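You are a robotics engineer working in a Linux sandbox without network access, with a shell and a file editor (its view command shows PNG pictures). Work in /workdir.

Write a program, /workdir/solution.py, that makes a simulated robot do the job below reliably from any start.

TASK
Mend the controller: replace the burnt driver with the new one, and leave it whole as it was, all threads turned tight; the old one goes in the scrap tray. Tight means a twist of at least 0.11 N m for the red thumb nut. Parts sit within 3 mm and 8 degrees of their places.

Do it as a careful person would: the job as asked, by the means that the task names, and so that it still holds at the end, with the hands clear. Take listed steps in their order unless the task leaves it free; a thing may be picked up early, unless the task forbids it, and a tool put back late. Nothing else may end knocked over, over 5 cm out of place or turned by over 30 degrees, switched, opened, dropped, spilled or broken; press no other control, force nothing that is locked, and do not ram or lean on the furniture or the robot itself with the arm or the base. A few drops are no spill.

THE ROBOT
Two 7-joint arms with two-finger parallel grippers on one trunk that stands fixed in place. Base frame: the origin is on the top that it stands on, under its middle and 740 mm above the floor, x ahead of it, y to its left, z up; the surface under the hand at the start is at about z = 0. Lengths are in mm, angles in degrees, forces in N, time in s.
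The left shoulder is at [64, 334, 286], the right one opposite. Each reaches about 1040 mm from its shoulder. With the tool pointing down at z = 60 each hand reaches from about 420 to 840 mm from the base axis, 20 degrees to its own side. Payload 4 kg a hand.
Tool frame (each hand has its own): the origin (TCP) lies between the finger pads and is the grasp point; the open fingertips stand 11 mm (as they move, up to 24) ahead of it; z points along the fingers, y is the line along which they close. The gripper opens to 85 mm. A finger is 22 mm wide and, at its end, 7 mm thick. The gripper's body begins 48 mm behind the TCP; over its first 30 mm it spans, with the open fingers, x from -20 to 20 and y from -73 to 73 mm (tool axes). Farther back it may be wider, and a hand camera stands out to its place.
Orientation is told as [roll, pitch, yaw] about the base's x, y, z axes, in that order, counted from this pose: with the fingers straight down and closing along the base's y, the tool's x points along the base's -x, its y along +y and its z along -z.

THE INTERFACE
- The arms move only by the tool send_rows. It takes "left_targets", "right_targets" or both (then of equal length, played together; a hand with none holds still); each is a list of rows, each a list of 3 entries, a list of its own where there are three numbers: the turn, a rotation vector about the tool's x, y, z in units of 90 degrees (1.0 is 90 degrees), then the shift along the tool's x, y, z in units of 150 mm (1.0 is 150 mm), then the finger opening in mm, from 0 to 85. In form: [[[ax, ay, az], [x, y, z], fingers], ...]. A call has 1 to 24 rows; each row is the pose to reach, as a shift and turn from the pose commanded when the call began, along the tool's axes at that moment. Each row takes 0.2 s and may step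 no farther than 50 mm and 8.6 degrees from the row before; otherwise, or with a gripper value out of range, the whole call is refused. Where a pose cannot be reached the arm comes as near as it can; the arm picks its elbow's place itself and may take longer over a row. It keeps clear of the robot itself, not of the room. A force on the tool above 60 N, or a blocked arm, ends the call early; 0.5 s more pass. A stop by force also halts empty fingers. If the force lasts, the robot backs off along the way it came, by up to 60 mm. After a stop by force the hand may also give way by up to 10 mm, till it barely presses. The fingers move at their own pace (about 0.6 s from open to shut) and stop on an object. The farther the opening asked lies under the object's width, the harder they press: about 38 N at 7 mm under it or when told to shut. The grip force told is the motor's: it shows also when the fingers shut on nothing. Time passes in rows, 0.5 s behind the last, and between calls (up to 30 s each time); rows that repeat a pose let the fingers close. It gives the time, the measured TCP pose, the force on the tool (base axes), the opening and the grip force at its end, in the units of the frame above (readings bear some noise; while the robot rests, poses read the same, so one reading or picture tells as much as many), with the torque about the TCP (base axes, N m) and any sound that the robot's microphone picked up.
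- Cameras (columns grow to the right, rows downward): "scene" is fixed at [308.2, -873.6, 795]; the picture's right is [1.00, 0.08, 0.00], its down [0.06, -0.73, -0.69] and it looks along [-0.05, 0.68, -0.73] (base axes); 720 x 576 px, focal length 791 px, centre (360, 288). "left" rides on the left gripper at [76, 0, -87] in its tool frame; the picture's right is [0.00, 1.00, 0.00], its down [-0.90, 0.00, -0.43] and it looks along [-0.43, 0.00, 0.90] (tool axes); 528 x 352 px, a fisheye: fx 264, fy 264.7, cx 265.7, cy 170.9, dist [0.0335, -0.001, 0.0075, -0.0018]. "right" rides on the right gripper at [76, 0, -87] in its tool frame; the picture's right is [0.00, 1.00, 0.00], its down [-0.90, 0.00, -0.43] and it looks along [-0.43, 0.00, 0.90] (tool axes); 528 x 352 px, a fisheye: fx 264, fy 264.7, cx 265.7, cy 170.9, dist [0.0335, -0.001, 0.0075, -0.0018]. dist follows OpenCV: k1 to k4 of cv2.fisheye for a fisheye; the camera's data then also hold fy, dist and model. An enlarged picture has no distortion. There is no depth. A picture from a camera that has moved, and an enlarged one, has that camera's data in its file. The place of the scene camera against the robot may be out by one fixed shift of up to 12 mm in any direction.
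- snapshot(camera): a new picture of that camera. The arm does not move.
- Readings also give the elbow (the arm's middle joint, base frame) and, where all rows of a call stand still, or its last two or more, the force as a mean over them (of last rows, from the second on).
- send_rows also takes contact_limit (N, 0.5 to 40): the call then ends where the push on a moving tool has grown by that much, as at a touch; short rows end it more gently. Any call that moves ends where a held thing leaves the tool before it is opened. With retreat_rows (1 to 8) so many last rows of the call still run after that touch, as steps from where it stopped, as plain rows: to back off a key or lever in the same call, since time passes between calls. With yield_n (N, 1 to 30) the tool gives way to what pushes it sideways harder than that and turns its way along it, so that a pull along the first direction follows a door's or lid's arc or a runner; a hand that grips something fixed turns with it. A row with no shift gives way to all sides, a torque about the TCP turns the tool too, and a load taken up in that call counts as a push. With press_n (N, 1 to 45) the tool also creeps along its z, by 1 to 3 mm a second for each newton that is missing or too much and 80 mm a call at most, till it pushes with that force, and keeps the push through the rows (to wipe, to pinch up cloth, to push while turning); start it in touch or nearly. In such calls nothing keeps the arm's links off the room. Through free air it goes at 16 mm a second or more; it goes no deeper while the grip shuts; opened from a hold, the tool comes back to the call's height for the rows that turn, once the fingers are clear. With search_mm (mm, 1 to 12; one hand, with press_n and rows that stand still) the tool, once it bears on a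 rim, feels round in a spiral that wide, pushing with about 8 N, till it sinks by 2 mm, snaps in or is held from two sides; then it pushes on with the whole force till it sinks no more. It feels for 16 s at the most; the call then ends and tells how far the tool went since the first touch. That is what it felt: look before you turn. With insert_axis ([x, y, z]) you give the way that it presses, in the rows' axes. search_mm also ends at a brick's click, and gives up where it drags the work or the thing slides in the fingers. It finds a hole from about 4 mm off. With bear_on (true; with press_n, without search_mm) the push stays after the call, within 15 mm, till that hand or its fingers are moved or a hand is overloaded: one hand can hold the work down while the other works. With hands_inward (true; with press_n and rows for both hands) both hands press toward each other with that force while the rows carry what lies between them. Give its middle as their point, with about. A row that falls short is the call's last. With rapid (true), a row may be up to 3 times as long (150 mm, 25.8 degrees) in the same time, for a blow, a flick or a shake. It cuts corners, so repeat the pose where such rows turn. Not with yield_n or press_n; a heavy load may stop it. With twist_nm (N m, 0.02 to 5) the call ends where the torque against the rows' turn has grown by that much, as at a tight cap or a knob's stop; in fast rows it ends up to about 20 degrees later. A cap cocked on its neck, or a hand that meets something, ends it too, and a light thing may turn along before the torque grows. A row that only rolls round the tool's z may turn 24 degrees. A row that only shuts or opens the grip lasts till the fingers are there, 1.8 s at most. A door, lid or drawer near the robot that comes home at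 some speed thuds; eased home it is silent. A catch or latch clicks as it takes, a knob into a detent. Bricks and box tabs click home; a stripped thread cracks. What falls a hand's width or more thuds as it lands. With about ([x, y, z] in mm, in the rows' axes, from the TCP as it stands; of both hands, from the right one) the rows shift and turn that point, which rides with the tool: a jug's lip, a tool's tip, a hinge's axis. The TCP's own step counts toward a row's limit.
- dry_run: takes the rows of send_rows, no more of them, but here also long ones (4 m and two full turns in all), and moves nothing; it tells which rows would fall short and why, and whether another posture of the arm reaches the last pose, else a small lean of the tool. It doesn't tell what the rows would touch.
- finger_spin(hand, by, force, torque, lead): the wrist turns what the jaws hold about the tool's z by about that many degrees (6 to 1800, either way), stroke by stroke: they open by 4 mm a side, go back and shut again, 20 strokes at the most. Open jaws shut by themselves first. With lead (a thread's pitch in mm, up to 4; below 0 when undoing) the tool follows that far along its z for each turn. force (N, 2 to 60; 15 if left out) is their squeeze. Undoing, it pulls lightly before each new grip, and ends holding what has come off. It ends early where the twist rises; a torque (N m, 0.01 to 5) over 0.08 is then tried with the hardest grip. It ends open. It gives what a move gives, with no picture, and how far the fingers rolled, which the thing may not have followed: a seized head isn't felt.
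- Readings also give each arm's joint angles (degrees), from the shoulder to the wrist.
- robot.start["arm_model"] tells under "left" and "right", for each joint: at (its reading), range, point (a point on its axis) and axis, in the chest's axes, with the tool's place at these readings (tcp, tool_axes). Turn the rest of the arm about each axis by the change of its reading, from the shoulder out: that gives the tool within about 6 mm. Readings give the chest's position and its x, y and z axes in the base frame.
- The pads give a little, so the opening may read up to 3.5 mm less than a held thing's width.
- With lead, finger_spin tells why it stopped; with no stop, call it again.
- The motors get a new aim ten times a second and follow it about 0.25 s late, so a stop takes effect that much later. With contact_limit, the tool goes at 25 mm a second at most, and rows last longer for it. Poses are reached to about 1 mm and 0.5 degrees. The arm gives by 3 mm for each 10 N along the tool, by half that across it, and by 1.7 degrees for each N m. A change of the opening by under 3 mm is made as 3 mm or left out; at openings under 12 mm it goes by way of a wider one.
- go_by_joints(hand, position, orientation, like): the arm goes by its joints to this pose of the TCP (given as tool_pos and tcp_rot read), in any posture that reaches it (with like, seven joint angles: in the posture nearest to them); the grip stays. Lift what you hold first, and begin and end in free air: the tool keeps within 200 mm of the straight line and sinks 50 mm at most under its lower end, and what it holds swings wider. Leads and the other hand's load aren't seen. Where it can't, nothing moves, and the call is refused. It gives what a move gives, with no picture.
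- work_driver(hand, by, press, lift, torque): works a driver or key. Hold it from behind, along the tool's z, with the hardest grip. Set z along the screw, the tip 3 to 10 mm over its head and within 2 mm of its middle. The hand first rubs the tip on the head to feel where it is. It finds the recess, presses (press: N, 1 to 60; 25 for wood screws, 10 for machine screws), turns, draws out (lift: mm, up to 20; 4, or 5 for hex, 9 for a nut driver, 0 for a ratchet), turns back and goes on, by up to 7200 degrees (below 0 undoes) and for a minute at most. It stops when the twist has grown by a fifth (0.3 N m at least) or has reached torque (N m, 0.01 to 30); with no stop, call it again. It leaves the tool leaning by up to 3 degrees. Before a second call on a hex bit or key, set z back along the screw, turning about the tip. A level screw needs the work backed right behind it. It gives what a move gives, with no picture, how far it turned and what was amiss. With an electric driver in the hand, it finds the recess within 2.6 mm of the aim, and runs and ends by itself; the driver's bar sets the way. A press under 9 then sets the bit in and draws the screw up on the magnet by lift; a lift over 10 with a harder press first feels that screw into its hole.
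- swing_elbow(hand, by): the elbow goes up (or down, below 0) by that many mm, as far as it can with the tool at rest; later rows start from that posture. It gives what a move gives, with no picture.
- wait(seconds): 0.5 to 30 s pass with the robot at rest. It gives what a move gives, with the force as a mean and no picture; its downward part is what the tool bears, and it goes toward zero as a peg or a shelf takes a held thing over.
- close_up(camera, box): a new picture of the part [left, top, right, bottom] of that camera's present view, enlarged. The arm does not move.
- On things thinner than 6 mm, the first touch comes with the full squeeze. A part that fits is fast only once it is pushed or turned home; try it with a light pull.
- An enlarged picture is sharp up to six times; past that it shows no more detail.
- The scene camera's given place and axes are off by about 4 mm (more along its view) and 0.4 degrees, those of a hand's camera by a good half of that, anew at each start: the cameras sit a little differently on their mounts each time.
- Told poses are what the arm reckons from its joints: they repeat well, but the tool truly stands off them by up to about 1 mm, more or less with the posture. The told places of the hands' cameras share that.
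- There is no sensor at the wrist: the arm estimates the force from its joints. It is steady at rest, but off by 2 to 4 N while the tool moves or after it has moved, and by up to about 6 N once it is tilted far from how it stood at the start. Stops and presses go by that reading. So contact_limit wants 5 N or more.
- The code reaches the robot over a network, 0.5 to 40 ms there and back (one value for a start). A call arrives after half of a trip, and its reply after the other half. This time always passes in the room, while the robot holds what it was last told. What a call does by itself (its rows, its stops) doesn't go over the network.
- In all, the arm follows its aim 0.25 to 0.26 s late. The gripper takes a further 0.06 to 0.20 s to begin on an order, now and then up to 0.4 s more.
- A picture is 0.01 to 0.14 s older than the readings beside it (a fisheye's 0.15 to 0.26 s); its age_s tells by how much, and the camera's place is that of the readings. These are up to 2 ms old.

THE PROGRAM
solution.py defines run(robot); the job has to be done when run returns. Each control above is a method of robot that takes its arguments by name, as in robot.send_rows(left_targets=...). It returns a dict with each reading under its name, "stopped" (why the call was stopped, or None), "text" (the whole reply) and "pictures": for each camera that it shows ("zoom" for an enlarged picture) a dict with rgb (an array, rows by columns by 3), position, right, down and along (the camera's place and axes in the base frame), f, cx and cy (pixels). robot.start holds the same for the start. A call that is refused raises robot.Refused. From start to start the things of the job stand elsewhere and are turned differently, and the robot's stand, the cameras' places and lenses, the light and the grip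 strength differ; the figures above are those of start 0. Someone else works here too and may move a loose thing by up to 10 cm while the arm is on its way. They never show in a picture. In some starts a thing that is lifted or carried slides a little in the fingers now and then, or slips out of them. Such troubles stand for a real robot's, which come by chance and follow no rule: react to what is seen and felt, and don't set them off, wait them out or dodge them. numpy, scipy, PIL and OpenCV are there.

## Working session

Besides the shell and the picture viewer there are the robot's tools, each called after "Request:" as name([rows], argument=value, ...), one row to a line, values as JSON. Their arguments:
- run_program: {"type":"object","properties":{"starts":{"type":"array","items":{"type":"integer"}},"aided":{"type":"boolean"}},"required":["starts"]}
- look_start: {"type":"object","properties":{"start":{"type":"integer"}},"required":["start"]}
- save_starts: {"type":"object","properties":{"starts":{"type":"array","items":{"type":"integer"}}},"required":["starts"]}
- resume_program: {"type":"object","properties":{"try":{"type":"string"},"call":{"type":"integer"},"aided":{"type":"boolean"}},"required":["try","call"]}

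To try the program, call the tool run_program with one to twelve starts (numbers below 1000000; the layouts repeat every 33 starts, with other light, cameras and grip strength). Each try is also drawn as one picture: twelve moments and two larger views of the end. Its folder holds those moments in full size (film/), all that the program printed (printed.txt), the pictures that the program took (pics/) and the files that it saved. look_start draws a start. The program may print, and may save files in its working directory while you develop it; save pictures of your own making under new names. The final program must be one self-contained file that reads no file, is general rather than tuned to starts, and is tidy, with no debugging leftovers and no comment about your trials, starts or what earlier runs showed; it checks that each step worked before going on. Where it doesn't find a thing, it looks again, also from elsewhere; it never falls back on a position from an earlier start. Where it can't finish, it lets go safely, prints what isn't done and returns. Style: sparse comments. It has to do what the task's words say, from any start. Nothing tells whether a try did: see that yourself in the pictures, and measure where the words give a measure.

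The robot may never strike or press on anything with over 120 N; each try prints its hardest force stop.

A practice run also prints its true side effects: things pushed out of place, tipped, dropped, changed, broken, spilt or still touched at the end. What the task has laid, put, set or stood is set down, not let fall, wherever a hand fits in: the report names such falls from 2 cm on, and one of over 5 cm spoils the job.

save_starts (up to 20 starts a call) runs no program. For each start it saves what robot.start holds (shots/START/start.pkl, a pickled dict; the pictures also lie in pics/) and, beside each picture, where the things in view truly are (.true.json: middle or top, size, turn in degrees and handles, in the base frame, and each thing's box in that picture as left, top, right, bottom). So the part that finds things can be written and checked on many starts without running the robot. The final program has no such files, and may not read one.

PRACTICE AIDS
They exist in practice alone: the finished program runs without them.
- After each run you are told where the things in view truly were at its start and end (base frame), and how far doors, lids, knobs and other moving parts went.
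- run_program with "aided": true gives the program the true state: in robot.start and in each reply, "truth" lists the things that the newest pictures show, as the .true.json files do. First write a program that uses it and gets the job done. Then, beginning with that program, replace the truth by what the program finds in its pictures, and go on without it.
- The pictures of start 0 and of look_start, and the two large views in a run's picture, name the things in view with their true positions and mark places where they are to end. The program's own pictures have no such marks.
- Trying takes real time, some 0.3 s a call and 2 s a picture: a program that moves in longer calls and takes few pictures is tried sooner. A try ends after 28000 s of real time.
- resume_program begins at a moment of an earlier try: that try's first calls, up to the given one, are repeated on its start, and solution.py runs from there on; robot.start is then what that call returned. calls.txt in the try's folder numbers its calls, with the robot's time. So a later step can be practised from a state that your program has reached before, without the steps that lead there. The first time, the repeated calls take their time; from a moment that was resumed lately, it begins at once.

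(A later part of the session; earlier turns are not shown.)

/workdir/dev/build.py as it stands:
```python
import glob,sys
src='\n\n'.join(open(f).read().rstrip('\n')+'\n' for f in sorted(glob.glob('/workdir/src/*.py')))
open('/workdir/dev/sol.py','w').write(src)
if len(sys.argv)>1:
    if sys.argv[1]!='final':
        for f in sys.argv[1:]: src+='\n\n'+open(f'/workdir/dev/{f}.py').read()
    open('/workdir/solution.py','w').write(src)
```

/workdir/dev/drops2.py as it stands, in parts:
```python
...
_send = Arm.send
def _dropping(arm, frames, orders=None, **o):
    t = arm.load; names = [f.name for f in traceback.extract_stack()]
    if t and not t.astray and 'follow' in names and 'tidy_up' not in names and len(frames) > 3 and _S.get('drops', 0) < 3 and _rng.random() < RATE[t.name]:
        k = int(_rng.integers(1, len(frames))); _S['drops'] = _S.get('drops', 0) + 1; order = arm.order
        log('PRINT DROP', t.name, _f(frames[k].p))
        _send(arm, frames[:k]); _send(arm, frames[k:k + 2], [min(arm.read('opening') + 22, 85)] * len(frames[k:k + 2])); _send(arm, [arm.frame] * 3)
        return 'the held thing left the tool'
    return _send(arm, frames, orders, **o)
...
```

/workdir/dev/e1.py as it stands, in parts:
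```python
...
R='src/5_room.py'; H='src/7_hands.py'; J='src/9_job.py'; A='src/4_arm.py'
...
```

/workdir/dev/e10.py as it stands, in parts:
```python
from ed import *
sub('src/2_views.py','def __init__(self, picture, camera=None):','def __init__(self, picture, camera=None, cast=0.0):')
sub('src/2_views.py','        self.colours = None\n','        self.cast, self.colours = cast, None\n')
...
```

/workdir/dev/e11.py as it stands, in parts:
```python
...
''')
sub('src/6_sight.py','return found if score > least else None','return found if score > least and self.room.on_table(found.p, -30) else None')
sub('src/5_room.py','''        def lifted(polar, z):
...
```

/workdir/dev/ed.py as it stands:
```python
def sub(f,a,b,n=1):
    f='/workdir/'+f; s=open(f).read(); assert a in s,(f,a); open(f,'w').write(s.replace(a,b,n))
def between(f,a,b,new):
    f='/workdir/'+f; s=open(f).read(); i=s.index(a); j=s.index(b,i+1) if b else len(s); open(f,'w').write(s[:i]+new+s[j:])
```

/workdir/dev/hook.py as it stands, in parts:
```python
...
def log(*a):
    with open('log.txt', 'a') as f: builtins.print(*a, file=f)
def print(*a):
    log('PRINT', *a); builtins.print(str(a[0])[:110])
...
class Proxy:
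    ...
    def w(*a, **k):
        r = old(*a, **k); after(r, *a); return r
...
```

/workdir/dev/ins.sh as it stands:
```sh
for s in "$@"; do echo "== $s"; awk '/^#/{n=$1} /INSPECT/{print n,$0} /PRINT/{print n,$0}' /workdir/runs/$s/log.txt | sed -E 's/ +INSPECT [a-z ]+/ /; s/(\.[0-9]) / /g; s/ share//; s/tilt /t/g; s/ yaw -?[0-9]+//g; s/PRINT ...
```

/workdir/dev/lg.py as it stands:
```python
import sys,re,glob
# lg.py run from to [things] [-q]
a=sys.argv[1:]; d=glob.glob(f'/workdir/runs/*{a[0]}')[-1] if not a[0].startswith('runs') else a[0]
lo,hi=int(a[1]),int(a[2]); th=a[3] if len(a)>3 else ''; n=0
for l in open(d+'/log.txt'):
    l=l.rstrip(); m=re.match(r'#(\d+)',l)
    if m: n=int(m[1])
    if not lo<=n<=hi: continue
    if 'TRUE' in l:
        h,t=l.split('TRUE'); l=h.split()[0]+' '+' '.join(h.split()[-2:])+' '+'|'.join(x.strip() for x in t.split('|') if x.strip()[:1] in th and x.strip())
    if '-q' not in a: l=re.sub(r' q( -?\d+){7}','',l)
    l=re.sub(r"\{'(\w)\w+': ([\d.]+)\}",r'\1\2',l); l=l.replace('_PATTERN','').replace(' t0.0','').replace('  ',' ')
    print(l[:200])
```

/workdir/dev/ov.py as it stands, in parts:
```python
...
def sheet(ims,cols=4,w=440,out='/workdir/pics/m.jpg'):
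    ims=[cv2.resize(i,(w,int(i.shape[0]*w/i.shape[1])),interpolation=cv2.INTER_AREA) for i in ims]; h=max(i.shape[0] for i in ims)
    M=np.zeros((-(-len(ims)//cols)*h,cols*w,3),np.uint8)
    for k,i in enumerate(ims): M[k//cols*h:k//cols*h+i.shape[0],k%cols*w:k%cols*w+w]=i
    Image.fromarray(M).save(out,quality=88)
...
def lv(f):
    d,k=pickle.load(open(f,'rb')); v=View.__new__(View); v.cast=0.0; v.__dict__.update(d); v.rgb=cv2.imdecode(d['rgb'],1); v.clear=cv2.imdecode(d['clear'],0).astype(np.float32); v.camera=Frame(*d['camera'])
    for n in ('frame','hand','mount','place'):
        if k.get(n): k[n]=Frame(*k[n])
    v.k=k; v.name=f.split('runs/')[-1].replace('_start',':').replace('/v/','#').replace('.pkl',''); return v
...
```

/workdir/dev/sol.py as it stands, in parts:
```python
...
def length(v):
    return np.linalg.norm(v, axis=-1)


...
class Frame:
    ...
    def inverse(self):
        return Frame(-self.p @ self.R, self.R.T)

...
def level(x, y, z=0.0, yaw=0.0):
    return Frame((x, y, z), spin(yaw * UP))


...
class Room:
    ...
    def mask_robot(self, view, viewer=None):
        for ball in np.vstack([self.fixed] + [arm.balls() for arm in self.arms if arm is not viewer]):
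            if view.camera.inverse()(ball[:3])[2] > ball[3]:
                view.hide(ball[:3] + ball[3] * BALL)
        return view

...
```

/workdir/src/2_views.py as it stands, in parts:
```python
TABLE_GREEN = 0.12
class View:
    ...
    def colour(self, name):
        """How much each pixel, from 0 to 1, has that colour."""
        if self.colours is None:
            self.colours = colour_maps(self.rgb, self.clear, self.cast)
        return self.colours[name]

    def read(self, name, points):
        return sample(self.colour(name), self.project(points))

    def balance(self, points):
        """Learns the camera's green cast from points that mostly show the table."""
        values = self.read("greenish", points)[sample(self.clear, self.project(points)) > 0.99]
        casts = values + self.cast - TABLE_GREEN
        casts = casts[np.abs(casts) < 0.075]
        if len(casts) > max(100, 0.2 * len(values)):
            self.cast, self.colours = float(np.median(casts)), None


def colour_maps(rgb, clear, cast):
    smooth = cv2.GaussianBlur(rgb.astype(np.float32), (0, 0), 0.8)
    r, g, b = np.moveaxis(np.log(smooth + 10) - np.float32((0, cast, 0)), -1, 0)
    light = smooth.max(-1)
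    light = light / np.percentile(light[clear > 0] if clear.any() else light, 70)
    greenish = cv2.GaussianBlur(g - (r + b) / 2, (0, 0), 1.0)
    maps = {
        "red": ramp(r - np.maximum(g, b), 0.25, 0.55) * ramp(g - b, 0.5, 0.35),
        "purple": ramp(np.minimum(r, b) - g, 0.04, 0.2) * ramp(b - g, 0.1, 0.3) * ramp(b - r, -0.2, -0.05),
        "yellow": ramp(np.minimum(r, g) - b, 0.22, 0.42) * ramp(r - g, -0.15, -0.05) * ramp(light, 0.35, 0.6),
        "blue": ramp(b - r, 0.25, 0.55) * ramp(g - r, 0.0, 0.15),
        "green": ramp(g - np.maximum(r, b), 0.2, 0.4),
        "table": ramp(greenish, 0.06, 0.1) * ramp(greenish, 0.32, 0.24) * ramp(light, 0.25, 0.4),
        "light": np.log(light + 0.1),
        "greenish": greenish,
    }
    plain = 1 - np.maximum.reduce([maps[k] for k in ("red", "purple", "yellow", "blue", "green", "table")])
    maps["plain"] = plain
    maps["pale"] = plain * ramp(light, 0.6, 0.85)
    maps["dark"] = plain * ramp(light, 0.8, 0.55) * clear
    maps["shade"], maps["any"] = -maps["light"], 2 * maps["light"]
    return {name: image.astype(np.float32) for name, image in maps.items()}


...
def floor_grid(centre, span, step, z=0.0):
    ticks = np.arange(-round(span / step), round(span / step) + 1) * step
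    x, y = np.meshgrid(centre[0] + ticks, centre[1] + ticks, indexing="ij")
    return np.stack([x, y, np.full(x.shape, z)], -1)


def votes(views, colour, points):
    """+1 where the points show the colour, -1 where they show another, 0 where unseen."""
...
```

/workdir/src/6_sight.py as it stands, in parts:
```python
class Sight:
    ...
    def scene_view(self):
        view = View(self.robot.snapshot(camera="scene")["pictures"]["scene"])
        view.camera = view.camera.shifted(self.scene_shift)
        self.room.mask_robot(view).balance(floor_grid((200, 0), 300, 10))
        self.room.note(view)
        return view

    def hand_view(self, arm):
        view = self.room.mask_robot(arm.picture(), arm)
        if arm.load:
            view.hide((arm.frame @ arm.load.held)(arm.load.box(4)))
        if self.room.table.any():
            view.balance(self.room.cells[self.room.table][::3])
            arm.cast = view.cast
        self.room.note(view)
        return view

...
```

```bash
cd /workdir; cat dev/ed.py; python3 - <<'E'
import sys; sys.path.insert(0,'dev')
from ed import *
between('src/2_views.py','    def balance(self, points):','def colour_maps','''    def balance(self):
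        """Learns the camera's green cast from the table, the greenest of the wide surfaces, if that is in view."""
        casts = self.colour("greenish") + self.cast - TABLE_GREEN
        casts = casts[(self.clear > 0) & (self.colour("light") > -0.5) & (casts < 0.09)]
        if len(casts) > 0.1 * self.clear.size:
            cast = float(np.median(casts[casts > np.percentile(casts, 91) - 0.035]))
            if cast > self.cast - 0.045:
                self.cast, self.colours = cast, None


''')
sub('src/6_sight.py','self.room.mask_robot(view).balance(floor_grid((200, 0), 300, 10))','self.room.mask_robot(view).balance()')
sub('src/6_sight.py','''        if self.room.table.any():
            view.balance(self.room.cells[self.room.table][::3])
            arm.cast = view.cast
''','''        view.balance()
        arm.cast = view.cast
''')
E
grep -n "def balance" -A 14 src/2_views.py; python3 dev/build.py hook; cd dev; cat > t34.py <<'E'
from ov import *
import collections,re
rows=[];W=[]
for d in sorted(glob.glob('/workdir/runs/02[5-9]_*')+glob.glob('/workdir/runs/03*_*')):
    out=collections.defaultdict(list); cast=collections.defaultdict(float); txt=open(d+'/log.txt').read()
    side={int(a):b for a,b in re.findall(r'#(\d+) \S+ \S+ snapshot (\w+)',txt)}
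    m=re.search(r'L (-?\d+) (-?\d+) \d+ y(-?\d+)',txt); L=level(int(m[1]),int(m[2]),0,int(m[3]))
    cells=floor_grid((150,0),900,6); table=np.zeros(cells.shape[:2],bool)
    for f in sorted(glob.glob(d+'/v/*')):
        if 'wide' in f or 'scene' in f:
            v=lv(f); key=side.get(int(f.split('/')[-1][:4]),'scene'); v.cast=cast[key] if key!='scene' else 0.; v.colours=None; v.balance(); cast[key]=v.cast
            out[key].append((v.cast,f))
            vote=votes([v],'table',cells); vote[length(cells-v.camera.p)>3*v.camera.p[2]]=0
            table|=cv2.morphologyEx((vote>.3).astype(np.uint8),cv2.MORPH_OPEN,np.ones((3,3)))>0
    _,lab,st,_=cv2.connectedComponentsWithStats(table.astype(np.uint8)); wide=L.inverse()(cells[table&(st[lab,4]>150)])
    W.append((int(wide[:,1].max()),int(wide[:,1].min()),d[-11:].replace('_start',':').strip('/')))
    for k,l in out.items():
        a=np.array([x[0] for x in l]); m=np.median(a); w=l[np.argmax(np.abs(a-m))]
        rows.append((d[-11:],k[0],len(a),0,m,a.min()-m,a.max()-m,w[1]))
for r in sorted(rows,key=lambda r:r[5]-r[6])[:8]: print('  ',r[0],r[1],r[2],'%.3f %.3f %.3f'%r[4:7],r[7][-14:])
print(sorted(W)[::-1][:14],sorted(W)[:3]); print(sorted((a-b,c) for a,b,c in W)[::-1][:10])
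E
time python3 t34.py 2>&1 | grep -v Warn | tail -30
```

```text
def sub(f,a,b,n=1):
    f='/workdir/'+f; s=open(f).read(); assert a in s,(f,a); open(f,'w').write(s.replace(a,b,n))
def between(f,a,b,new):
    f='/workdir/'+f; s=open(f).read(); i=s.index(a); j=s.index(b,i+1) if b else len(s); open(f,'w').write(s[:i]+new+s[j:])
69:    def balance(self):
70-        """Learns the camera's green cast from the table, the greenest of the wide surfaces, if that is in view."""
71-        casts = self.colour("greenish") + self.cast - TABLE_GREEN
72-        casts = casts[(self.clear > 0) & (self.colour("light") > -0.5) & (casts < 0.09)]
73-        if len(casts) > 0.1 * self.clear.size:
74-            cast = float(np.median(casts[casts > np.percentile(casts, 91) - 0.035]))
75-            if cast > self.cast - 0.045:
76-                self.cast, self.colours = cast, None
77-
78-
79-def colour_maps(rgb, clear, cast):
80-    smooth = cv2.GaussianBlur(rgb.astype(np.float32), (0, 0), 0.8)
81-    r, g, b = np.moveaxis(np.log(smooth + 10) - np.float32((0, cast, 0)), -1, 0)
82-    light = smooth.max(-1)
83-    light = light / np.percentile(light[clear > 0] if clear.any() else light, 70)
Traceback (most recent call last):
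  File "/workdir/dev/t34.py", line 5, in <module>
    out=collections.defaultdict(list); cast=collections.defaultdict(float); txt=open(d+'/log.txt').read()
                                                                                ~~~~^^^^^^^^^^^^^^
FileNotFoundError: [Errno 2] No such file or directory: '/workdir/runs/025_start18/log.txt'
real	0m0.338s
user	0m0.497s
sys	0m0.035s
```

```bash
cd /workdir/dev; sed -i "s/^    out=collections.defaultdict(list); cast=/    if not glob.glob(d+'\/log.txt'): continue\n&/" t34.py; time python3 t34.py 2>&1 | grep -v Warn | tail -30
```

```text
   030_start28 l 6 -0.042 -0.007 0.042 /0003_wide.pkl
   029_start43 r 2 -0.010 -0.024 0.024 /0004_wide.pkl
   031_start28 l 6 -0.038 -0.006 0.038 /0004_wide.pkl
   029_start44 l 29 0.021 -0.013 0.010 /0003_wide.pkl
   030_start44 l 19 0.021 -0.014 0.008 /0184_wide.pkl
   028_start29 l 16 0.002 -0.011 0.009 /0003_wide.pkl
   031_start44 l 19 0.021 -0.013 0.007 /0196_wide.pkl
   029_start44 r 14 0.047 -0.018 0.002 /0004_wide.pkl
[(365, -511, '032:57'), (328, -669, '032:50'), (323, -601, '027:1'), (320, -658, '027:17'), (310, -629, '028:4'), (310, -631, '026:4'), (309, -485, '032:54'), (306, -526, '032:56'), (304, -520, '027:31'), (298, -660, '029:37'), (294, -621, '032:55'), (287, -632, '029:45'), (278, -516, '028:2'), (272, -447, '029:36')] [(88, -667, '029:40'), (123, -602, '032:48'), (123, -598, '031:15')]
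[(1470, '029:43'), (1264, '032:59'), (997, '032:50'), (978, '027:17'), (958, '029:37'), (941, '026:4'), (939, '028:4'), (925, '031:19'), (924, '027:1'), (919, '029:45')]
real	2m32.564s
user	2m0.917s
sys	0m27.928s
```

```bash
cd /workdir/dev; cat > t35.py <<'E'
from ov import *
import re,collections
ims=[]
for d in ('029_start43','032_start59','032_start57'):
    d='/workdir/runs/'+d; txt=open(d+'/log.txt').read(); cast=collections.defaultdict(float)
    side={int(a):b for a,b in re.findall(r'#(\d+) \S+ \S+ snapshot (\w+)',txt)}
    m=re.search(r'L (-?\d+) (-?\d+) \d+ y(-?\d+)',txt); L=level(int(m[1]),int(m[2]),0,int(m[3]))
    cells=floor_grid((150,0),900,6); table=np.zeros(cells.shape[:2],bool); y=L.inverse()(cells)[...,1]; R=[]
    for f in sorted(glob.glob(d+'/v/*')):
        if 'wide' in f or 'scene' in f:
            v=lv(f); key=side.get(int(f.split('/')[-1][:4]),'scene'); v.cast=cast[key] if key!='scene' else 0.; v.colours=None; v.balance(); cast[key]=v.cast
            vote=votes([v],'table',cells); vote[length(cells-v.camera.p)>3*v.camera.p[2]]=0
            t=cv2.morphologyEx((vote>.3).astype(np.uint8),cv2.MORPH_OPEN,np.ones((3,3)))>0; table|=t
            R.append(((t&((y>300)|(y<-700))).sum(),f,v))
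    ims.append(np.repeat(table[::-1,::-1,None]*np.uint8(200),3,2))
    for n,f,v in sorted(R,key=lambda r:-r[0])[:2]:
        im=v.rgb.copy(); im[(v.colour('table')>.65)&(v.clear>0)]//=np.uint8([2,1,2]); cv2.putText(im,v.name+' %d %.3f'%(n,v.cast),(3,16),0,.55,(255,255,0),1); ims.append(im)
sheet(ims,3,420)
E
python3 t35.py
```

```text
(no output)
```

View /workdir/pics/m.jpg

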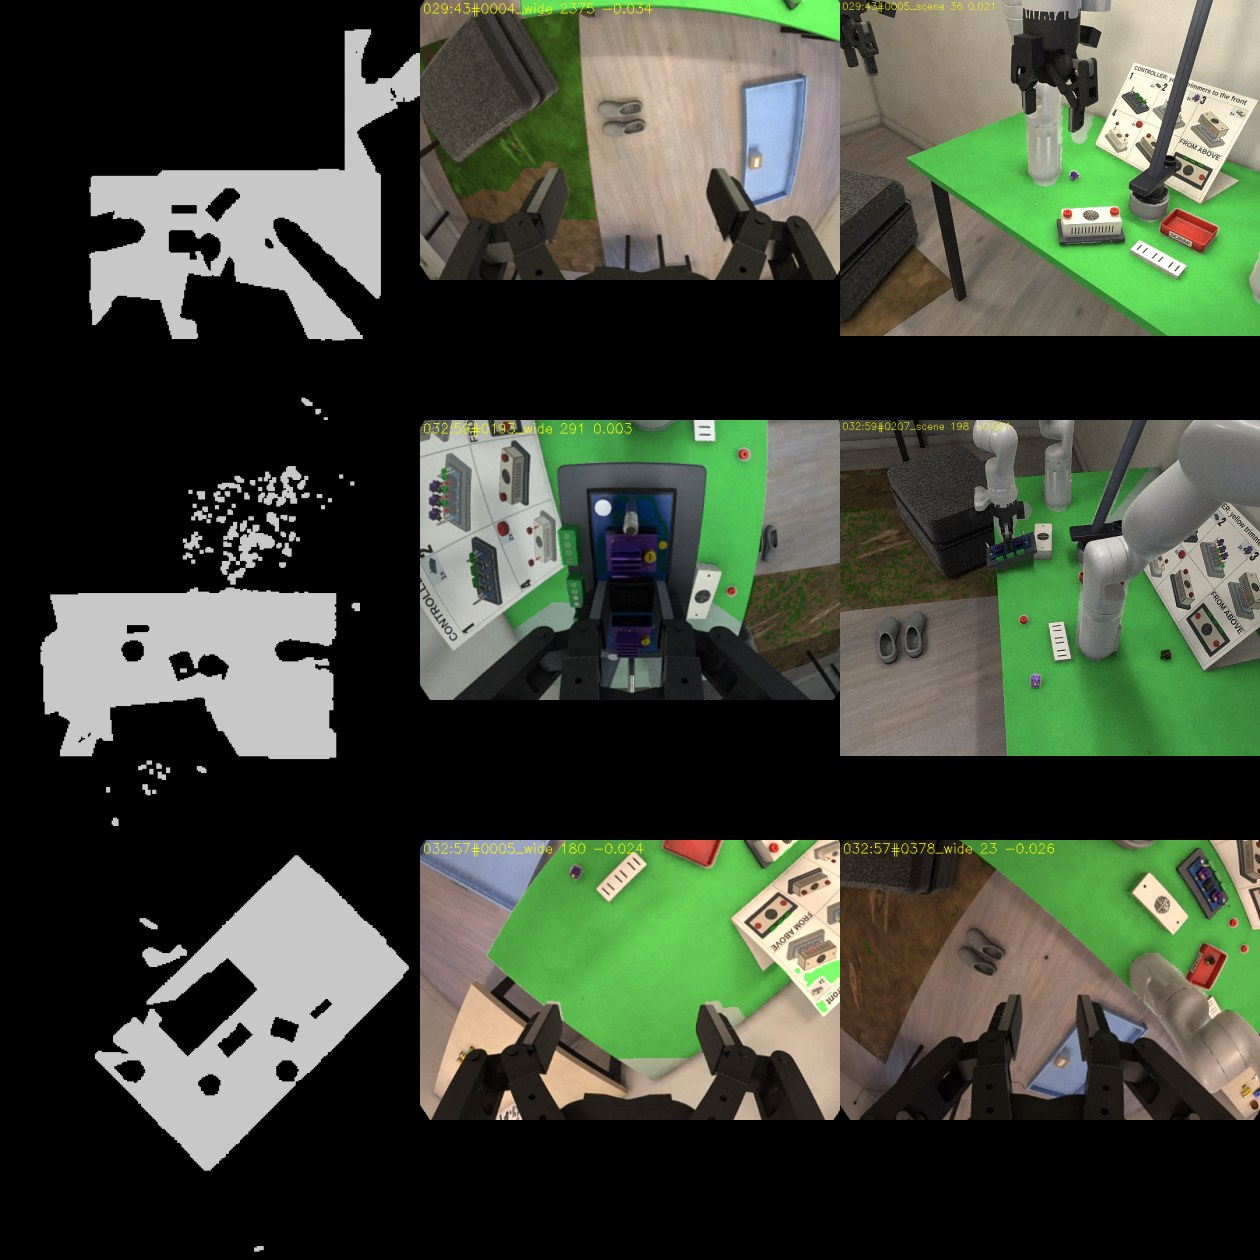

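```bash
cd /workdir/dev; cat > t36.py <<'E'
from ov import *
import re,collections
out=[]
for d in sorted(glob.glob('/workdir/runs/02[5-9]_*')+glob.glob('/workdir/runs/03*_*')):
    for f in [f for f in sorted(glob.glob(d+'/v/*')) if 'wide' in f or 'scene' in f][:5]:
        v=lv(f); v.cast=0.; v.colours=None; v.balance()
        r,g,b=np.moveaxis(np.log(cv2.GaussianBlur(v.rgb.astype(np.float32),(0,0),.8)+10)-np.float32((0,v.cast,0)),-1,0)
        m=(v.colour('table')>.65)&(v.clear>0)
        if m.sum()>3000: out.append((*np.percentile((g-r)[m],(3,20,50,90)),(v.rgb.max(-1)[m]>250).mean(),v.name))
for o in sorted(out,key=lambda o:o[2])[:12]: print('%.2f %.2f %.2f %.2f sat %.2f %s'%o)
print(np.percentile([o[2] for o in out],(10,50,90)))
for o in sorted(out,key=lambda o:-o[4])[:6]: print('%.2f %.2f %.2f %.2f sat %.2f %s'%o)
E
python3 t36.py
```

```text
-0.22 -0.21 -0.20 0.12 sat 0.07 029:43#0004_wide
-0.19 -0.18 -0.17 0.13 sat 0.00 030:8#0003_wide
-0.19 -0.18 -0.17 0.13 sat 0.00 028:8#0003_wide
-0.19 -0.18 -0.17 0.13 sat 0.00 026:8#0003_wide
-0.01 0.00 0.01 0.02 sat 0.00 030:28#0003_wide
-0.01 0.00 0.01 0.02 sat 0.00 031:28#0004_wide
0.01 0.02 0.03 0.04 sat 0.00 032:57#0010_wide
0.02 0.03 0.04 0.05 sat 0.01 032:57#0005_wide
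0.02 0.03 0.04 0.05 sat 0.00 031:19#0004_wide
0.01 0.03 0.04 0.06 sat 0.00 031:19#0011_wide
0.03 0.04 0.04 0.06 sat 0.00 030:28#0013_wide
0.03 0.04 0.04 0.06 sat 0.00 031:28#0013_wide
[0.05 0.09 0.13]
-0.22 -0.21 -0.20 0.12 sat 0.07 029:43#0004_wide
0.02 0.03 0.04 0.05 sat 0.01 032:57#0005_wide
0.09 0.10 0.11 0.12 sat 0.00 027:1#0005_scene
0.09 0.10 0.11 0.12 sat 0.00 029:1#0005_scene
0.10 0.11 0.11 0.12 sat 0.00 027:1#0066_scene
0.10 0.11 0.11 0.12 sat 0.00 029:1#0065_scene
```

```bash
cd /workdir; grep -H "follow/\|travel/" runs/0{22,23,24,25,26,27,28,29,30,31,32}*/log.txt | grep STOP | sed -E 's/^runs\/([0-9]+)_start([0-9]+).*STOP/\1:\2/; s/stopped in row [0-9]+ \(\w+ hand\)://; s/[0-9]+ N/N/; s/; the comm.*//; s/ [0-9.]+ (mm|deg)/ X/g' | cut -c1-150 | sort | uniq -c
```

```text
      1 024:25  the held thing left the tool
      2 026:2  the arm was blocked (forearm on something outside)
      1 026:2  the held thing left the tool
      1 026:5  the arm was blocked
      2 026:5 stopped (right hand): the arm was blocked (upper arm on something outside)
      1 027:0  the arm was blocked (upper arm on something outside)
      1 027:1  the held thing left the tool
      1 027:13  the held thing left the tool
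      1 027:15  the held thing left the tool
      1 028:2  the held thing left the tool
      1 028:5  the held thing left the tool
      4 028:8  the force on the tool passed its limit at N (the readings are from after the stop)
      1 029:44  the held thing left the tool
      3 031:13  the held thing left the tool
      2 031:15  the held thing left the tool
      2 032:51  the arm was blocked (forearm on something outside)
      5 032:51  the arm was blocked (hand on something outside)
      3 032:51  the force on the tool passed its limit at N (the readings are from after the stop)
     39 032:56  the arm was blocked (forearm on something outside)
     21 032:56  the arm was blocked (hand on something outside)
      9 032:56  the force on the tool passed its limit at N (the readings are from after the stop)
      3 032:56  the held thing left the tool
      1 032:59  the force on the tool passed its limit at N (the readings are from after the stop)
      1 032:59  the held thing left the toolgrep: runs/022*/log.txt: No such file or directory
grep: runs/025*/log.txt: No such file or directory
```

```bash
cd /workdir; python3 dev/lg.py 032_start49 240 335 | grep -v "close_up\|snapshot\|raise_elbow" | sed -E 's/_dropping//; s/STOP stopped in row ([0-9]+) \(\w+ hand\)/S\1/; s/: the force on.*//' | cut -c1-135 | head -120
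```

```text
#240 t535.7 follow/ r6 p 432.8 -579.5 74.3 r -0.1 0.1 -120.4 F -0.6 -0.2 1.6 Tz 0.16 o27.9 g0.1
  spot new driver 434.7 -580.1 0.0 y59.6
  MEASURE new driver True 434.9 -581.8 0.0 y59.4 share 0.97
#242 t536.8 descend/ r1 p 432.9 -581.0 51.0 r 0.0 0.1 -120.4 F -1.4 0.5 2.3 Tz 0.08 o27.9 g0.1
#243 t538.0 descend/ r3 c9 p 432.6 -581.2 39.3 r 0.0 0.1 -120.4 F -0.8 0.3 2.8 Tz 0.05 o27.9 g0.0
#244 t539.5 fingers/ r1 p 432.5 -581.1 39.1 r 0.0 0.1 -120.4 F -0.7 0.3 2.8 Tz 0.05 o14.0 g38.1
  HELD new driver True -0.9 2.6 19.0 -179.9 0.0 share 1.00 err -0.1 0.4 0.0 tt0
#247 t547.0 follow/ r21 p 309.2 -164.2 54.9 r 0.2 0.3 -59.8 F 0.1 0.7 3.0 Tz 0.12 o14.0 g37.5
#248 t547.8 lower/ r1 p 310.4 -164.1 52.1 r 0.0 -0.2 -59.8 F -0.1 1.1 2.6 Tz 0.08 o14.0 g38.2
#249 t550.5 lower/ r15 c6.0 p 310.3 -164.4 38.9 r 0.0 -0.2 -59.8 F -0.1 0.5 2.4 Tz 0.21 o14.0 g37.9 S11
  lower short -0.1
#250 t551.4 fingers/ r1 p 310.3 -164.5 38.9 r 0.0 -0.2 -59.8 F -0.2 0.7 1.9 Tz 0.21 o27.9 g0.1
#251 t552.3 rise/ r2 p 309.7 -163.9 75.3 r 0.0 -0.2 -59.8 F -1.2 0.7 -0.3 Tz 0.06 o27.9 g0.1
  grip new driver left 0.0 2.5 19.0 0.0 0.0 True
#252 t556.1 follow/ r12 p 315.9 -487.5 129.4 r 0.1 -0.3 -125.0 F 0.6 1.0 1.5 Tz -0.04 o27.9 g0.0
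#253 t559.7 follow/ r11 p -9.3 -623.0 130.0 r -0.1 -0.4 163.1 F 0.3 1.2 0.2 Tz 0.2 o27.9 g0.0
#254 t563.2 follow/ r11 p -120.4 -828.7 390.5 r 0.1 -0.3 156.7 F 0.5 1.0 1.4 Tz 0.09 o27.9 g0.0
#255 t566.4 follow/ l13 p 309.0 -163.7 74.5 r 0.2 0.1 119.8 F -0.7 -0.3 1.6 Tz 0.12 o27.6 g0.1
  spot new driver 312.0 -164.0 0.0 y120.0
  MEASURE new driver True 312.1 -162.3 0.0 y120.5 share 0.97
#257 t567.7 descend/ l1 p 310.1 -163.4 51.0 r 0.2 0.0 120.3 F -0.3 -0.7 0.1 Tz 0.11 o27.6 g0.0
#258 t568.8 descend/ l3 c9 p 310.0 -163.5 39.3 r 0.2 0.0 120.3 F 0.7 -0.9 1.5 Tz 0.11 o27.6 g0.0
#259 t570.7 fingers/ l1 p 309.8 -163.6 39.4 r 0.2 0.0 120.3 F 0.9 -1.3 -0.2 Tz 0.08 o14.0 g38.2
  HELD new driver True 0.0 2.6 19.0 -0.4 0.1 share 1.00 err -0.3 -0.1 -0.0 tt1
#261 t573.4 follow/ l9 p 294.4 -194.2 130.0 r -0.1 0.1 79.4 F 1.9 0.4 1.0 Tz 0.07 o14.0 g37.5
#262 t575.9 follow/ l9 p 267.3 -238.5 129.7 r 0.1 0.0 18.0 F 1.6 1.5 -0.4 Tz 0.09 o14.0 g37.3
#264 t579.8 follow/ l8 p 243.6 -271.7 112.8 r -0.1 -0.1 -29.6 F 1.8 0.2 -0.7 Tz 0.12 o14.0 g37.7
  match OPEN 246.9 -275.6 0.0 y-27.5 0.63
  MEASURE controller True 242.0 -274.0 0.0 y-29.8 share 0.90
  HELD new driver True -0.1 2.6 19.3 -0.6 -0.1 share 1.00 err 1.7 -0.4 -0.9 tt1
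#267 t581.8 fit_spare/ l1 p 243.4 -272.0 88.8 r 0.2 0.1 -30.5 F 0.4 -0.6 0.3 Tz 0.04 o14.0 g38.0
#268 t582.9 rise/ l3 c8 p 243.1 -272.1 75.3 r 0.2 0.1 -30.5 F 1.1 -1.0 2.0 Tz 0.05 o14.0 g37.8
#269 t583.6 lower/ l1 p 243.1 -272.0 75.3 r 0.2 0.1 -30.5 F 1.3 -0.8 2.1 Tz 0.04 o14.0 g38.0
#270 t586.0 lower/ l10 c5 p 243.1 -272.3 67.6 r 0.1 0.1 -30.5 F 1.5 0.0 1.7 Tz 0.0 o14.0 g38.0 S9
  lower short -0.5
  HELD new driver True 0.4 2.5 18.8 -0.6 -0.1 share 0.69 err 0.5 0.0 0.8 tt1
  pins off -0.15 -0.35 5.80
#272 t589.6 rise/ l16 c27 p 243.4 -271.6 67.8 r 0.0 -0.1 -30.4 F 1.6 1.4 3.5 Tz 0.02 o14.0 g37.9 S13
#273 t590.3 rise/ l1 p 243.3 -271.3 69.5 r 0.0 -0.1 -30.5 F 1.0 1.7 0.5 Tz 0.05 o14.0 g37.5
#274 t591.8 lower/ l1 p 242.7 -270.9 72.9 r 0.0 -0.1 -30.5 F 0.9 -0.7 1.4 Tz 0.01 o14.0 g37.8
#275 t593.6 lower/ l10 c5 p 243.1 -271.7 67.7 r 0.0 -0.1 -30.5 F 0.7 -0.3 3.5 Tz 0.1 o14.0 g38.0 S7
  lower short 0.1
  HELD new driver True 0.3 2.6 18.9 -0.7 -0.1 share 0.68 err 1.0 -0.4 -0.2 tt1
  pins off 0.01 -0.11 5.80
#277 t597.3 rise/ l16 c27 p 243.1 -271.7 67.9 r -0.2 -0.2 -30.4 F 0.2 1.8 3.5 Tz 0.0 o14.0 g37.9 S13
#278 t598.0 rise/ l1 p 242.9 -271.9 69.7 r -0.2 -0.2 -30.4 F 0.8 0.3 0.4 Tz 0.05 o14.0 g37.9
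#279 t598.7 lower/ l1 p 243.5 -272.0 74.2 r 0.1 0.1 -30.4 F 1.1 0.7 -0.1 Tz 0.02 o14.0 g38.1
#280 t600.5 lower/ l10 c5 p 243.4 -272.0 68.6 r 0.1 0.2 -30.4 F 0.1 0.9 1.6 Tz 0.09 o14.0 g38.3 S6
  lower short 0.9
  HELD new driver True -0.3 2.7 19.8 -1.0 -0.1 share 0.68 err 1.8 -0.6 -1.2 tt2
  pins off 0.37 -0.12 5.80
#282 t604.2 rise/ l16 c27 p 243.6 -271.6 67.7 r 0.2 0.2 -30.4 F 0.4 2.7 2.9 Tz 0.06 o14.0 g37.5 S14
#283 t604.9 rise/ l1 p 243.7 -271.2 69.5 r 0.2 0.2 -30.4 F 0.1 0.7 0.3 Tz 0.06 o14.0 g37.8
#284 t605.8 lower/ l1 p 242.9 -271.3 74.4 r -0.2 -0.2 -30.4 F 0.1 0.5 1.5 Tz 0.07 o14.0 g37.6
#285 t608.3 lower/ l10 c5 p 243.1 -271.9 67.7 r -0.2 -0.2 -30.4 F 1.0 0.7 3.0 Tz 0.12 o14.0 g37.8 S10
  lower short -0.9
  HELD new driver True 0.2 2.6 18.9 -1.2 -0.1 share 0.70 err 0.7 0.2 -0.2 tt3
#287 t609.6 lower/ l1 p 242.0 -270.1 69.4 r 0.2 -0.2 -31.2 F 0.3 0.7 0.8 Tz 0.08 o14.0 g38.0
#288 t611.1 lower/ l7 c5 p 242.7 -271.2 67.3 r 0.1 -0.2 -31.2 F 0.8 -0.1 1.8 Tz 0.04 o14.0 g38.1 S5
  lower short -0.4
  HELD new driver True 0.1 2.8 18.5 -1.3 -0.1 share 0.67 err 0.6 -0.3 -0.2 tt3
  pins off -0.64 0.09 5.80
#290 t614.9 rise/ l16 c27 p 242.8 -271.3 67.3 r -0.2 -0.3 -31.2 F 0.5 1.1 2.1 Tz 0.04 o14.0 g37.8 S14
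#291 t615.6 rise/ l1 p 242.8 -271.2 68.9 r 0.2 -0.1 -31.1 F 2.7 0.2 0.0 Tz 0.07 o14.0 g37.4
#292 t616.3 lower/ l1 p 243.2 -270.9 73.3 r 0.2 0.1 -31.2 F 0.2 -0.4 0.1 Tz 0.03 o14.0 g38.0
#293 t618.2 lower/ l10 c5 p 243.1 -270.7 67.9 r 0.2 0.1 -31.2 F 1.2 0.7 3.1 Tz 0.05 o14.0 g37.1 S7
  lower short 0.6
  HELD new driver True -0.2 2.8 19.1 -1.4 -0.1 share 0.68 err -0.0 -0.2 -0.2 tt3
  pins off -0.13 0.64 5.80
#295 t622.1 rise/ l16 c27 p 243.2 -270.9 65.6 r -0.1 -0.1 -31.0 F 1.4 2.5 2.0 Tz 0.1 o14.0 g37.7 S14
#296 t622.8 rise/ l1 p 243.6 -270.8 69.0 r 0.2 0.0 -31.0 F 2.8 -1.7 0.9 Tz 0.07 o14.0 g38.1
#297 t623.5 lower/ l1 p 242.0 -271.2 75.1 r 0.3 0.2 -31.0 F 0.2 0.1 -0.1 Tz -0.01 o14.0 g37.5
#298 t625.5 lower/ l10 c5 p 242.7 -272.0 67.8 r 0.3 0.2 -31.0 F 1.7 -1.2 2.4 Tz 0.04 o14.0 g38.7 S7
  lower short -0.1
  HELD new driver True -0.2 2.8 19.0 -1.4 -0.1 share 0.67 err 1.1 -0.9 -0.2 tt3
  pins off -0.37 -0.40 5.80
#300 t629.2 rise/ l16 c27 p 242.8 -271.8 67.5 r 0.3 0.0 -31.1 F 0.0 0.7 3.7 Tz 0.05 o14.0 g37.8 S14
#301 t629.9 rise/ l1 p 242.6 -271.4 69.0 r 0.2 0.0 -31.1 F -0.3 -0.1 -0.2 Tz 0.03 o14.0 g37.9
#302 t630.6 rise/ l1 p 242.5 -271.4 99.5 r 0.5 0.2 -31.0 F 0.2 -0.2 0.2 Tz 0.01 o14.0 g38.3
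PRINT fit the new driver: the new driver does not go in
#304 t633.8 follow/ l8 p 312.3 -158.4 54.7 r 0.3 0.1 -21.4 F 0.9 0.0 0.5 Tz 0.18 o14.0 g37.6
#305 t634.6 lower/ l1 p 312.7 -159.4 50.8 r -0.1 -0.1 -21.3 F 0.9 -1.2 0.9 Tz 0.14 o14.0 g37.1
#306 t637.4 lower/ l15 c6.0 p 312.6 -159.7 39.3 r 0.0 -0.1 -21.3 F 0.0 -0.2 2.4 Tz 0.11 o14.0 g37.7 S11
  lower short 0.3
#307 t638.3 fingers/ l1 p 312.5 -159.6 39.2 r -0.1 -0.1 -21.3 F -0.1 -0.2 1.5 Tz 0.11 o27.9 g0.0
#308 t639.2 rise/ l2 p 312.2 -159.5 75.4 r -0.1 -0.1 -21.3 F 0.9 0.2 -0.9 Tz -0.02 o27.9 g0.1
  grip new driver left 0.0 2.5 19.0 0.0 0.0 True
#309 t640.0 travel/ l1 p 313.1 -159.2 74.6 r 0.0 -0.1 -20.0 F 0.0 0.4 0.7 Tz 0.01 o27.9 g0.1
  spot new driver 311.3 -160.9 0.0 y-20.0
  MEASURE new driver True 312.3 -162.3 0.0 y-21.2 share 0.97
#311 t641.1 descend/ l1 p 312.9 -160.5 51.3 r 0.3 0.1 -21.4 F -1.0 1.1 0.2 Tz -0.02 o27.9 g0.1
#312 t642.2 descend/ l3 c9 p 313.3 -159.9 38.8 r 0.3 0.1 -21.4 F 0.7 -0.3 2.9 Tz -0.01 o27.9 g0.1
#313 t643.6 fingers/ l1 p 313.3 -159.9 38.9 r 0.3 0.1 -21.4 F 0.8 -0.3 3.0 Tz -0.01 o14.0 g38.1
  HELD new driver True 0.3 2.6 19.0 -0.4 0.1 share 1.00 err 1.3 -0.9 -0.0 tt0
#315 t646.2 follow/ l8 p 243.4 -272.4 111.4 r 0.2 0.1 -30.1 F 0.2 0.1 0.0 Tz 0.12 o14.0 g37.8
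  match OPEN 245.5 -275.6 0.0 y-29.7 0.64
  MEASURE controller True 242.1 -274.1 0.0 y-29.7 share 0.90
  HELD new driver True 0.3 2.6 19.1 -0.5 0.0 share 1.00 err 1.4 -0.6 0.6 tt0
#318 t648.1 fit_spare/ l1 p 243.3 -272.1 89.1 r 0.2 0.1 -30.1 F 1.2 0.1 1.8 Tz 0.0 o14.0 g38.1
#319 t649.4 rise/ l3 c8 p 243.4 -271.9 74.5 r 0.2 0.2 -30.1 F 1.0 0.7 1.1 Tz 0.07 o14.0 g38.0
#320 t650.1 lower/ l1 p 243.4 -272.1 74.9 r 0.2 0.1 -30.1 F 1.0 0.7 1.2 Tz 0.06 o14.0 g37.7
#321 t652.4 lower/ l10 c5 p 243.5 -272.5 67.6 r 0.2 0.1 -30.1 F 1.1 0.0 2.6 Tz 0.0 o14.0 g37.8 S9
  lower short -0.3
  HELD new driver True 0.7 2.5 18.8 -0.4 0.0 share 0.70 err 0.7 0.1 -0.2 tt0
  pins off -0.02 -0.35 5.80
#323 t656.1 rise/ l16 c27 p 243.4 -270.2 61.4 r 0.3 0.2 -30.1 F 0.6 1.9 -7.6 Tz 0.1 o14.0 g37.9 S14
#324 t657.9 fingers/ l1 p 243.5 -270.3 61.9 r 0.3 0.1 -30.1 F -0.2 0.6 -0.7 Tz 0.1 o27.9 g0.1
#325 t658.8 rise/ l2 p 243.9 -271.9 102.0 r 0.0 -0.1 -30.1 F 0.8 1.2 0.1 Tz 0.08 o27.9 g0.0
  match OPEN 242.3 -270.9 0.0 y-27.7 0.75
  MEASURE controller True 241.9 -272.1 0.0 y-29.7 share 0.90
===== put the hood back
  grip hood left 0.0 0.0 22.0 180.0 0.0 True
#327 t661.9 follow/ l8 p 217.7 -185.1 129.9 r -0.1 0.0 12.4 F 1.3 0.5 0.6 Tz -0.01 o78.4 g0.2
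#328 t664.1 follow/ l8 p 154.1 -134.6 129.7 r 0.1 -0.3 63.9 F 0.4 0.6 0.9 Tz 0.04 o78.4 g0.0
#329 t666.0 follow/ l7 p 77.1 -143.8 78.1 r 0.0 -0.2 99.9 F -0.1 1.4 0.6 Tz 0.12 o78.4 g0.1
  match HOOD 79.5 -144.0 0.0 y-79.0 0.92
  MEASURE hood True 77.9 -144.1 0.0 y-79.9 share 0.94
#331 t667.1 descend/ l1 p 78.1 -143.9 69.0 r 0.0 -0.1 99.9 F 0.2 -1.4 0.7 Tz 0.0 o78.4 g0.1
#332 t669.2 descend/ l7 c9 p 78.3 -143.5 42.3 r 0.0 -0.2 99.9 F -0.3 0.0 0.6 Tz 0.07 o78.4 g0.1
#333 t670.7 fingers/ l1 p 78.3 -143.2 42.6 r 0.1 -0.2 99.9 F 0.2 0.5 0.4 Tz 0.08 o56.0 g37.3
```

```bash
cd /workdir; grep -n "pins off" -B6 dev/hook.py | head -30; for d in runs/0{24,26,27,28,29,31,32}_*; do [ -f $d/log.txt ] && awk -v d=${d#runs/} '/pins off/{p=$3","$4} /c27/{match($0,/row [0-9]+/); s=s" ["p" "substr($0,RSTART+4,RLENGTH-4) (/snap/?" snap":"")"]"; n++} END{if(n>1) print d,s; else if(n==1) print "one", s}' $d/log.txt; done | sed 's/_start/:/' | awk '/^one/{n++; r[$3]++; next}{print}END{print n" first push"; for(k in r) printf "%s:%d ",k,r[k]}'
```

```text
56-    v = _S['view']; log('   CAL', arm.side, arm.calibrated, _f(arm.mount.p), f'{v.best:.2f}'); _dump(v, kind='cal', hand=_pr(arm.frame), opening=arm.read('opening'), mount=_pr(arm.mount), side=arm.side)
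57-_wrap(Sight, 'measure', _meas); _wrap(Sight, 'measure_held', _held); _wrap(Sight, 'calibrate', _cal)
58-_wrap(Sight, 'scene_view', lambda v, *a: _dump(v, kind='scene')); _wrap(Sight, 'hand_view', lambda v, *a: _dump(v, kind='wide'))
59-_wrap(Sight, 'spot', lambda r, s, t, *a: t.pattern or a[1] == 60 or log('   spot', t.name, _fr(r)))
60-_wrap(Hands, 'choose_grip', lambda r, s, t, *a: log('   grip', t.name, r[0].side, _f(r[1]), r[2]))
61-_wrap(Job, 'choose_stroke', lambda r, *a: log('   stroke', r[0].side, _f(r[1]), r[2]))
62:_wrap(Job, 'touch_socket', lambda r, s, arm, *a: log('   pins off', _f(s.socket().inverse()((arm.frame @ s.spare.held).p), 2)))
 first push
```

```bash
cd /workdir; python3 - <<'E'
import glob,re,collections
c=collections.Counter()
for f in sorted(glob.glob('runs/0[23]*/log.txt')):
    s=[];p=''
    for l in open(f):
        if 'pins off' in l: p=','.join(l.split()[2:4])
        if "'contact_limit': 27" in l:
            m=re.search(r'row (\d+)',l); s.append(f"[{p} {m and m[1]}{' snap' if 'snap' in l else ''}]")
    c[len(s)]+=1
    if len(s)>1: print(f[5:-8],*s)
print(c)
E
```

```text
023_start9 [-0.37,-0.09 13] [0.43,0.01 16 snap]
024_start28 [1.84,0.04 7] [-0.10,0.25 12 snap]
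027_start5 [-1.98,0.25 15] [-0.16,0.12 14] [0.96,0.07 None snap]
032_start49 [-0.15,-0.35 13] [0.01,-0.11 13] [0.37,-0.12 14] [-0.64,0.09 14] [-0.13,0.64 14] [-0.37,-0.40 14] [-0.02,-0.35 14 snap]
Counter({1: 49, 0: 39, 2: 2, 3: 1, 7: 1})
```

```bash
cd /workdir; python3 dev/lg.py 032_start49 265 327 CD | grep close_up | cut -c1-160; grep -h "'contact_limit': 27" runs/032_start49/log.txt | head -2 | cut -c100-500; python3 dev/ov.py 4 380 032:49:0271 032:49:0281 032:49:0294 032:49:0322; ls runs/032_start49/v | grep -E "^0(271|322)"
```

```text
#265 close_up left C 241 -273 33 y-30 t0|D 214 -257 34 y-30 t0|D 269 -289 34 y-30 t0|D 241 -273 85 y-30 t1
#266 close_up left C 241 -273 33 y-30 t0|D 214 -257 34 y-30 t0|D 269 -289 34 y-30 t0|D 241 -273 85 y-30 t1
#271 close_up left C 241 -273 33 y-30 t0|D 214 -257 34 y-30 t0|D 269 -289 34 y-30 t0|D 241 -274 39 y-30 t1
#276 close_up left C 241 -273 33 y-30 t0|D 214 -257 34 y-30 t0|D 269 -289 34 y-30 t0|D 241 -273 40 y-31 t1
#281 close_up left C 241 -273 33 y-30 t0|D 214 -257 34 y-30 t0|D 269 -289 34 y-30 t0|D 241 -273 41 y-31 t2
#286 close_up left C 242 -273 33 y-30 t0|D 214 -257 34 y-30 t0|D 269 -289 34 y-30 t0|D 241 -274 40 y-31 t3
#289 close_up left C 242 -273 33 y-30 t0|D 214 -257 34 y-30 t0|D 269 -289 34 y-30 t0|D 241 -273 40 y-31 t3
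#294 close_up left C 242 -273 33 y-30 t0|D 214 -257 34 y-30 t0|D 269 -289 34 y-30 t0|D 242 -273 40 y-31 t3
#299 close_up left C 242 -273 33 y-30 t0|D 214 -257 34 y-30 t0|D 269 -289 34 y-30 t0|D 241 -273 40 y-31 t3
#310 close_up left C 242 -273 33 y-30 t0|D 214 -257 34 y-30 t0|D 269 -289 34 y-30 t0|D 311 -161 11 y-21 t0
#314 close_up left C 242 -273 33 y-30 t0|D 214 -257 34 y-30 t0|D 269 -289 34 y-30 t0|D 311 -161 11 y-21 t0
#316 close_up left C 242 -273 33 y-30 t0|D 214 -257 34 y-30 t0|D 269 -289 34 y-30 t0|D 241 -273 83 y-30 t0
#317 close_up left C 242 -273 33 y-30 t0|D 214 -257 34 y-30 t0|D 269 -289 34 y-30 t0|D 241 -273 83 y-30 t0
#322 close_up left C 242 -273 33 y-30 t0|D 214 -257 34 y-30 t0|D 269 -289 34 y-30 t0|D 241 -274 40 y-30 t0
#326 close_up left C 241 -271 33 y-30 t0|D 213 -255 34 y-30 t0|D 269 -287 34 y-30 t0|D 241 -271 34 y-30 t0
 3.5 Tz 0.02 o14.0 g37.9 q 66 57 -15 61 14 64 129 STOP stopped in row 13 (left hand): the force on the tool changed by as much as was asked; the commanded pose now lies on the row's lin 
8 3.5 Tz 0.0 o14.0 g37.9 q 66 57 -16 61 14 63 129 STOP stopped in row 13 (left hand): the force on the tool changed by as much as was asked; the commanded pose now lies on the row's lin 
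0271_heldnew.pkl
0322_heldnew.pkl
```

View /workdir/pics/m.jpg

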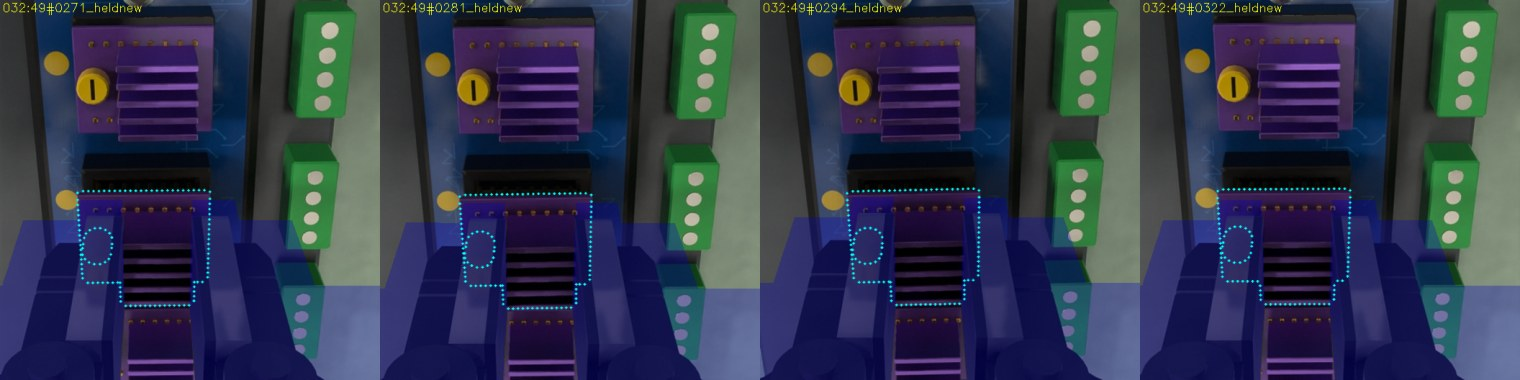

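```bash
cd /workdir; sed -n '270,274p' runs/032_start49/calls.txt | cut -c1-150; cat > solution.py <<'E'
def run(robot):
    for lim, n in ((34, 22),):
        r = robot.send_rows(left_targets=[[[0, 0, 0], [0, 0, 1.5 * (k + 1) / 150], 8] for k in range(n)], contact_limit=lim)
        print(lim, r["stopped"], r["left_tool_pos"], "snap" in r["text"])
E
```

```text
270 586.0 s send_rows
271 586.3 s close_up
272 589.6 s send_rows
273 590.3 s send_rows
274 591.8 s send_rows
```

Request:
resume_program(try="032_start49", call=271, aided=true)

```text
start 49: the program ran to its end; ended at 591 s after 1 calls; force stops 0; side effects: ctl driver y is still touched; picture: runs/033_start49/film.png
truly, at the start (base frame, mm): plotter controller middle [242.0, -274.0, 33.0], turned -30.0 degrees; fan hood middle [242.0, -274.0, 36.0], turned -30.0 degrees; driver middle [174.0, -414.0, 11.0], turned 158.0 degrees; red thumb nut middle [193.0, -246.0, 63.0], turned -30.0 degrees; red thumb nut middle [290.0, -301.0, 63.0], turned -30.0 degrees; scrap tray top [393.0, -378.0, 4.0], turned 2.0 degrees; leaflet middle [467.0, -110.0, 133.0], turned -53.0 degrees; spares holder middle [325.0, -474.0, 6.0], turned -45.0 degrees; scrap tray middle [393.0, -378.0, 14.0], turned 2.0 degrees
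truly, at the end (base frame, mm): plotter controller middle [241.0, -273.0, 33.0], turned -30.0 degrees; fan hood middle [78.0, -143.0, 20.0], turned -80.0 degrees; driver middle [214.0, -257.0, 34.0], turned -30.0 degrees; driver middle [269.0, -289.0, 34.0], turned -30.0 degrees; driver middle [242.0, -273.0, 32.0], turned -30.0 degrees; red thumb nut middle [239.0, -89.0, 7.0], turned 140.0 degrees; red thumb nut middle [366.0, -234.0, 7.0], turned -176.0 degrees; burnt driver middle [375.0, -381.0, 15.0], turned -60.0 degrees; scrap tray top [393.0, -378.0, 4.0], turned 2.0 degrees; scrap tray middle [393.0, -378.0, 14.0], turned 2.0 degrees; spares holder middle [325.0, -474.0, 6.0], turned -45.0 degrees; leaflet middle [476.0, -105.0, 133.0], turned -53.0 degrees
34 stopped in row 20 (left hand): the force on the tool changed by as much as was asked; the commanded pose now lies on the row's line, as far along as the tool got [243.3, -272.1, 59.0] True
```

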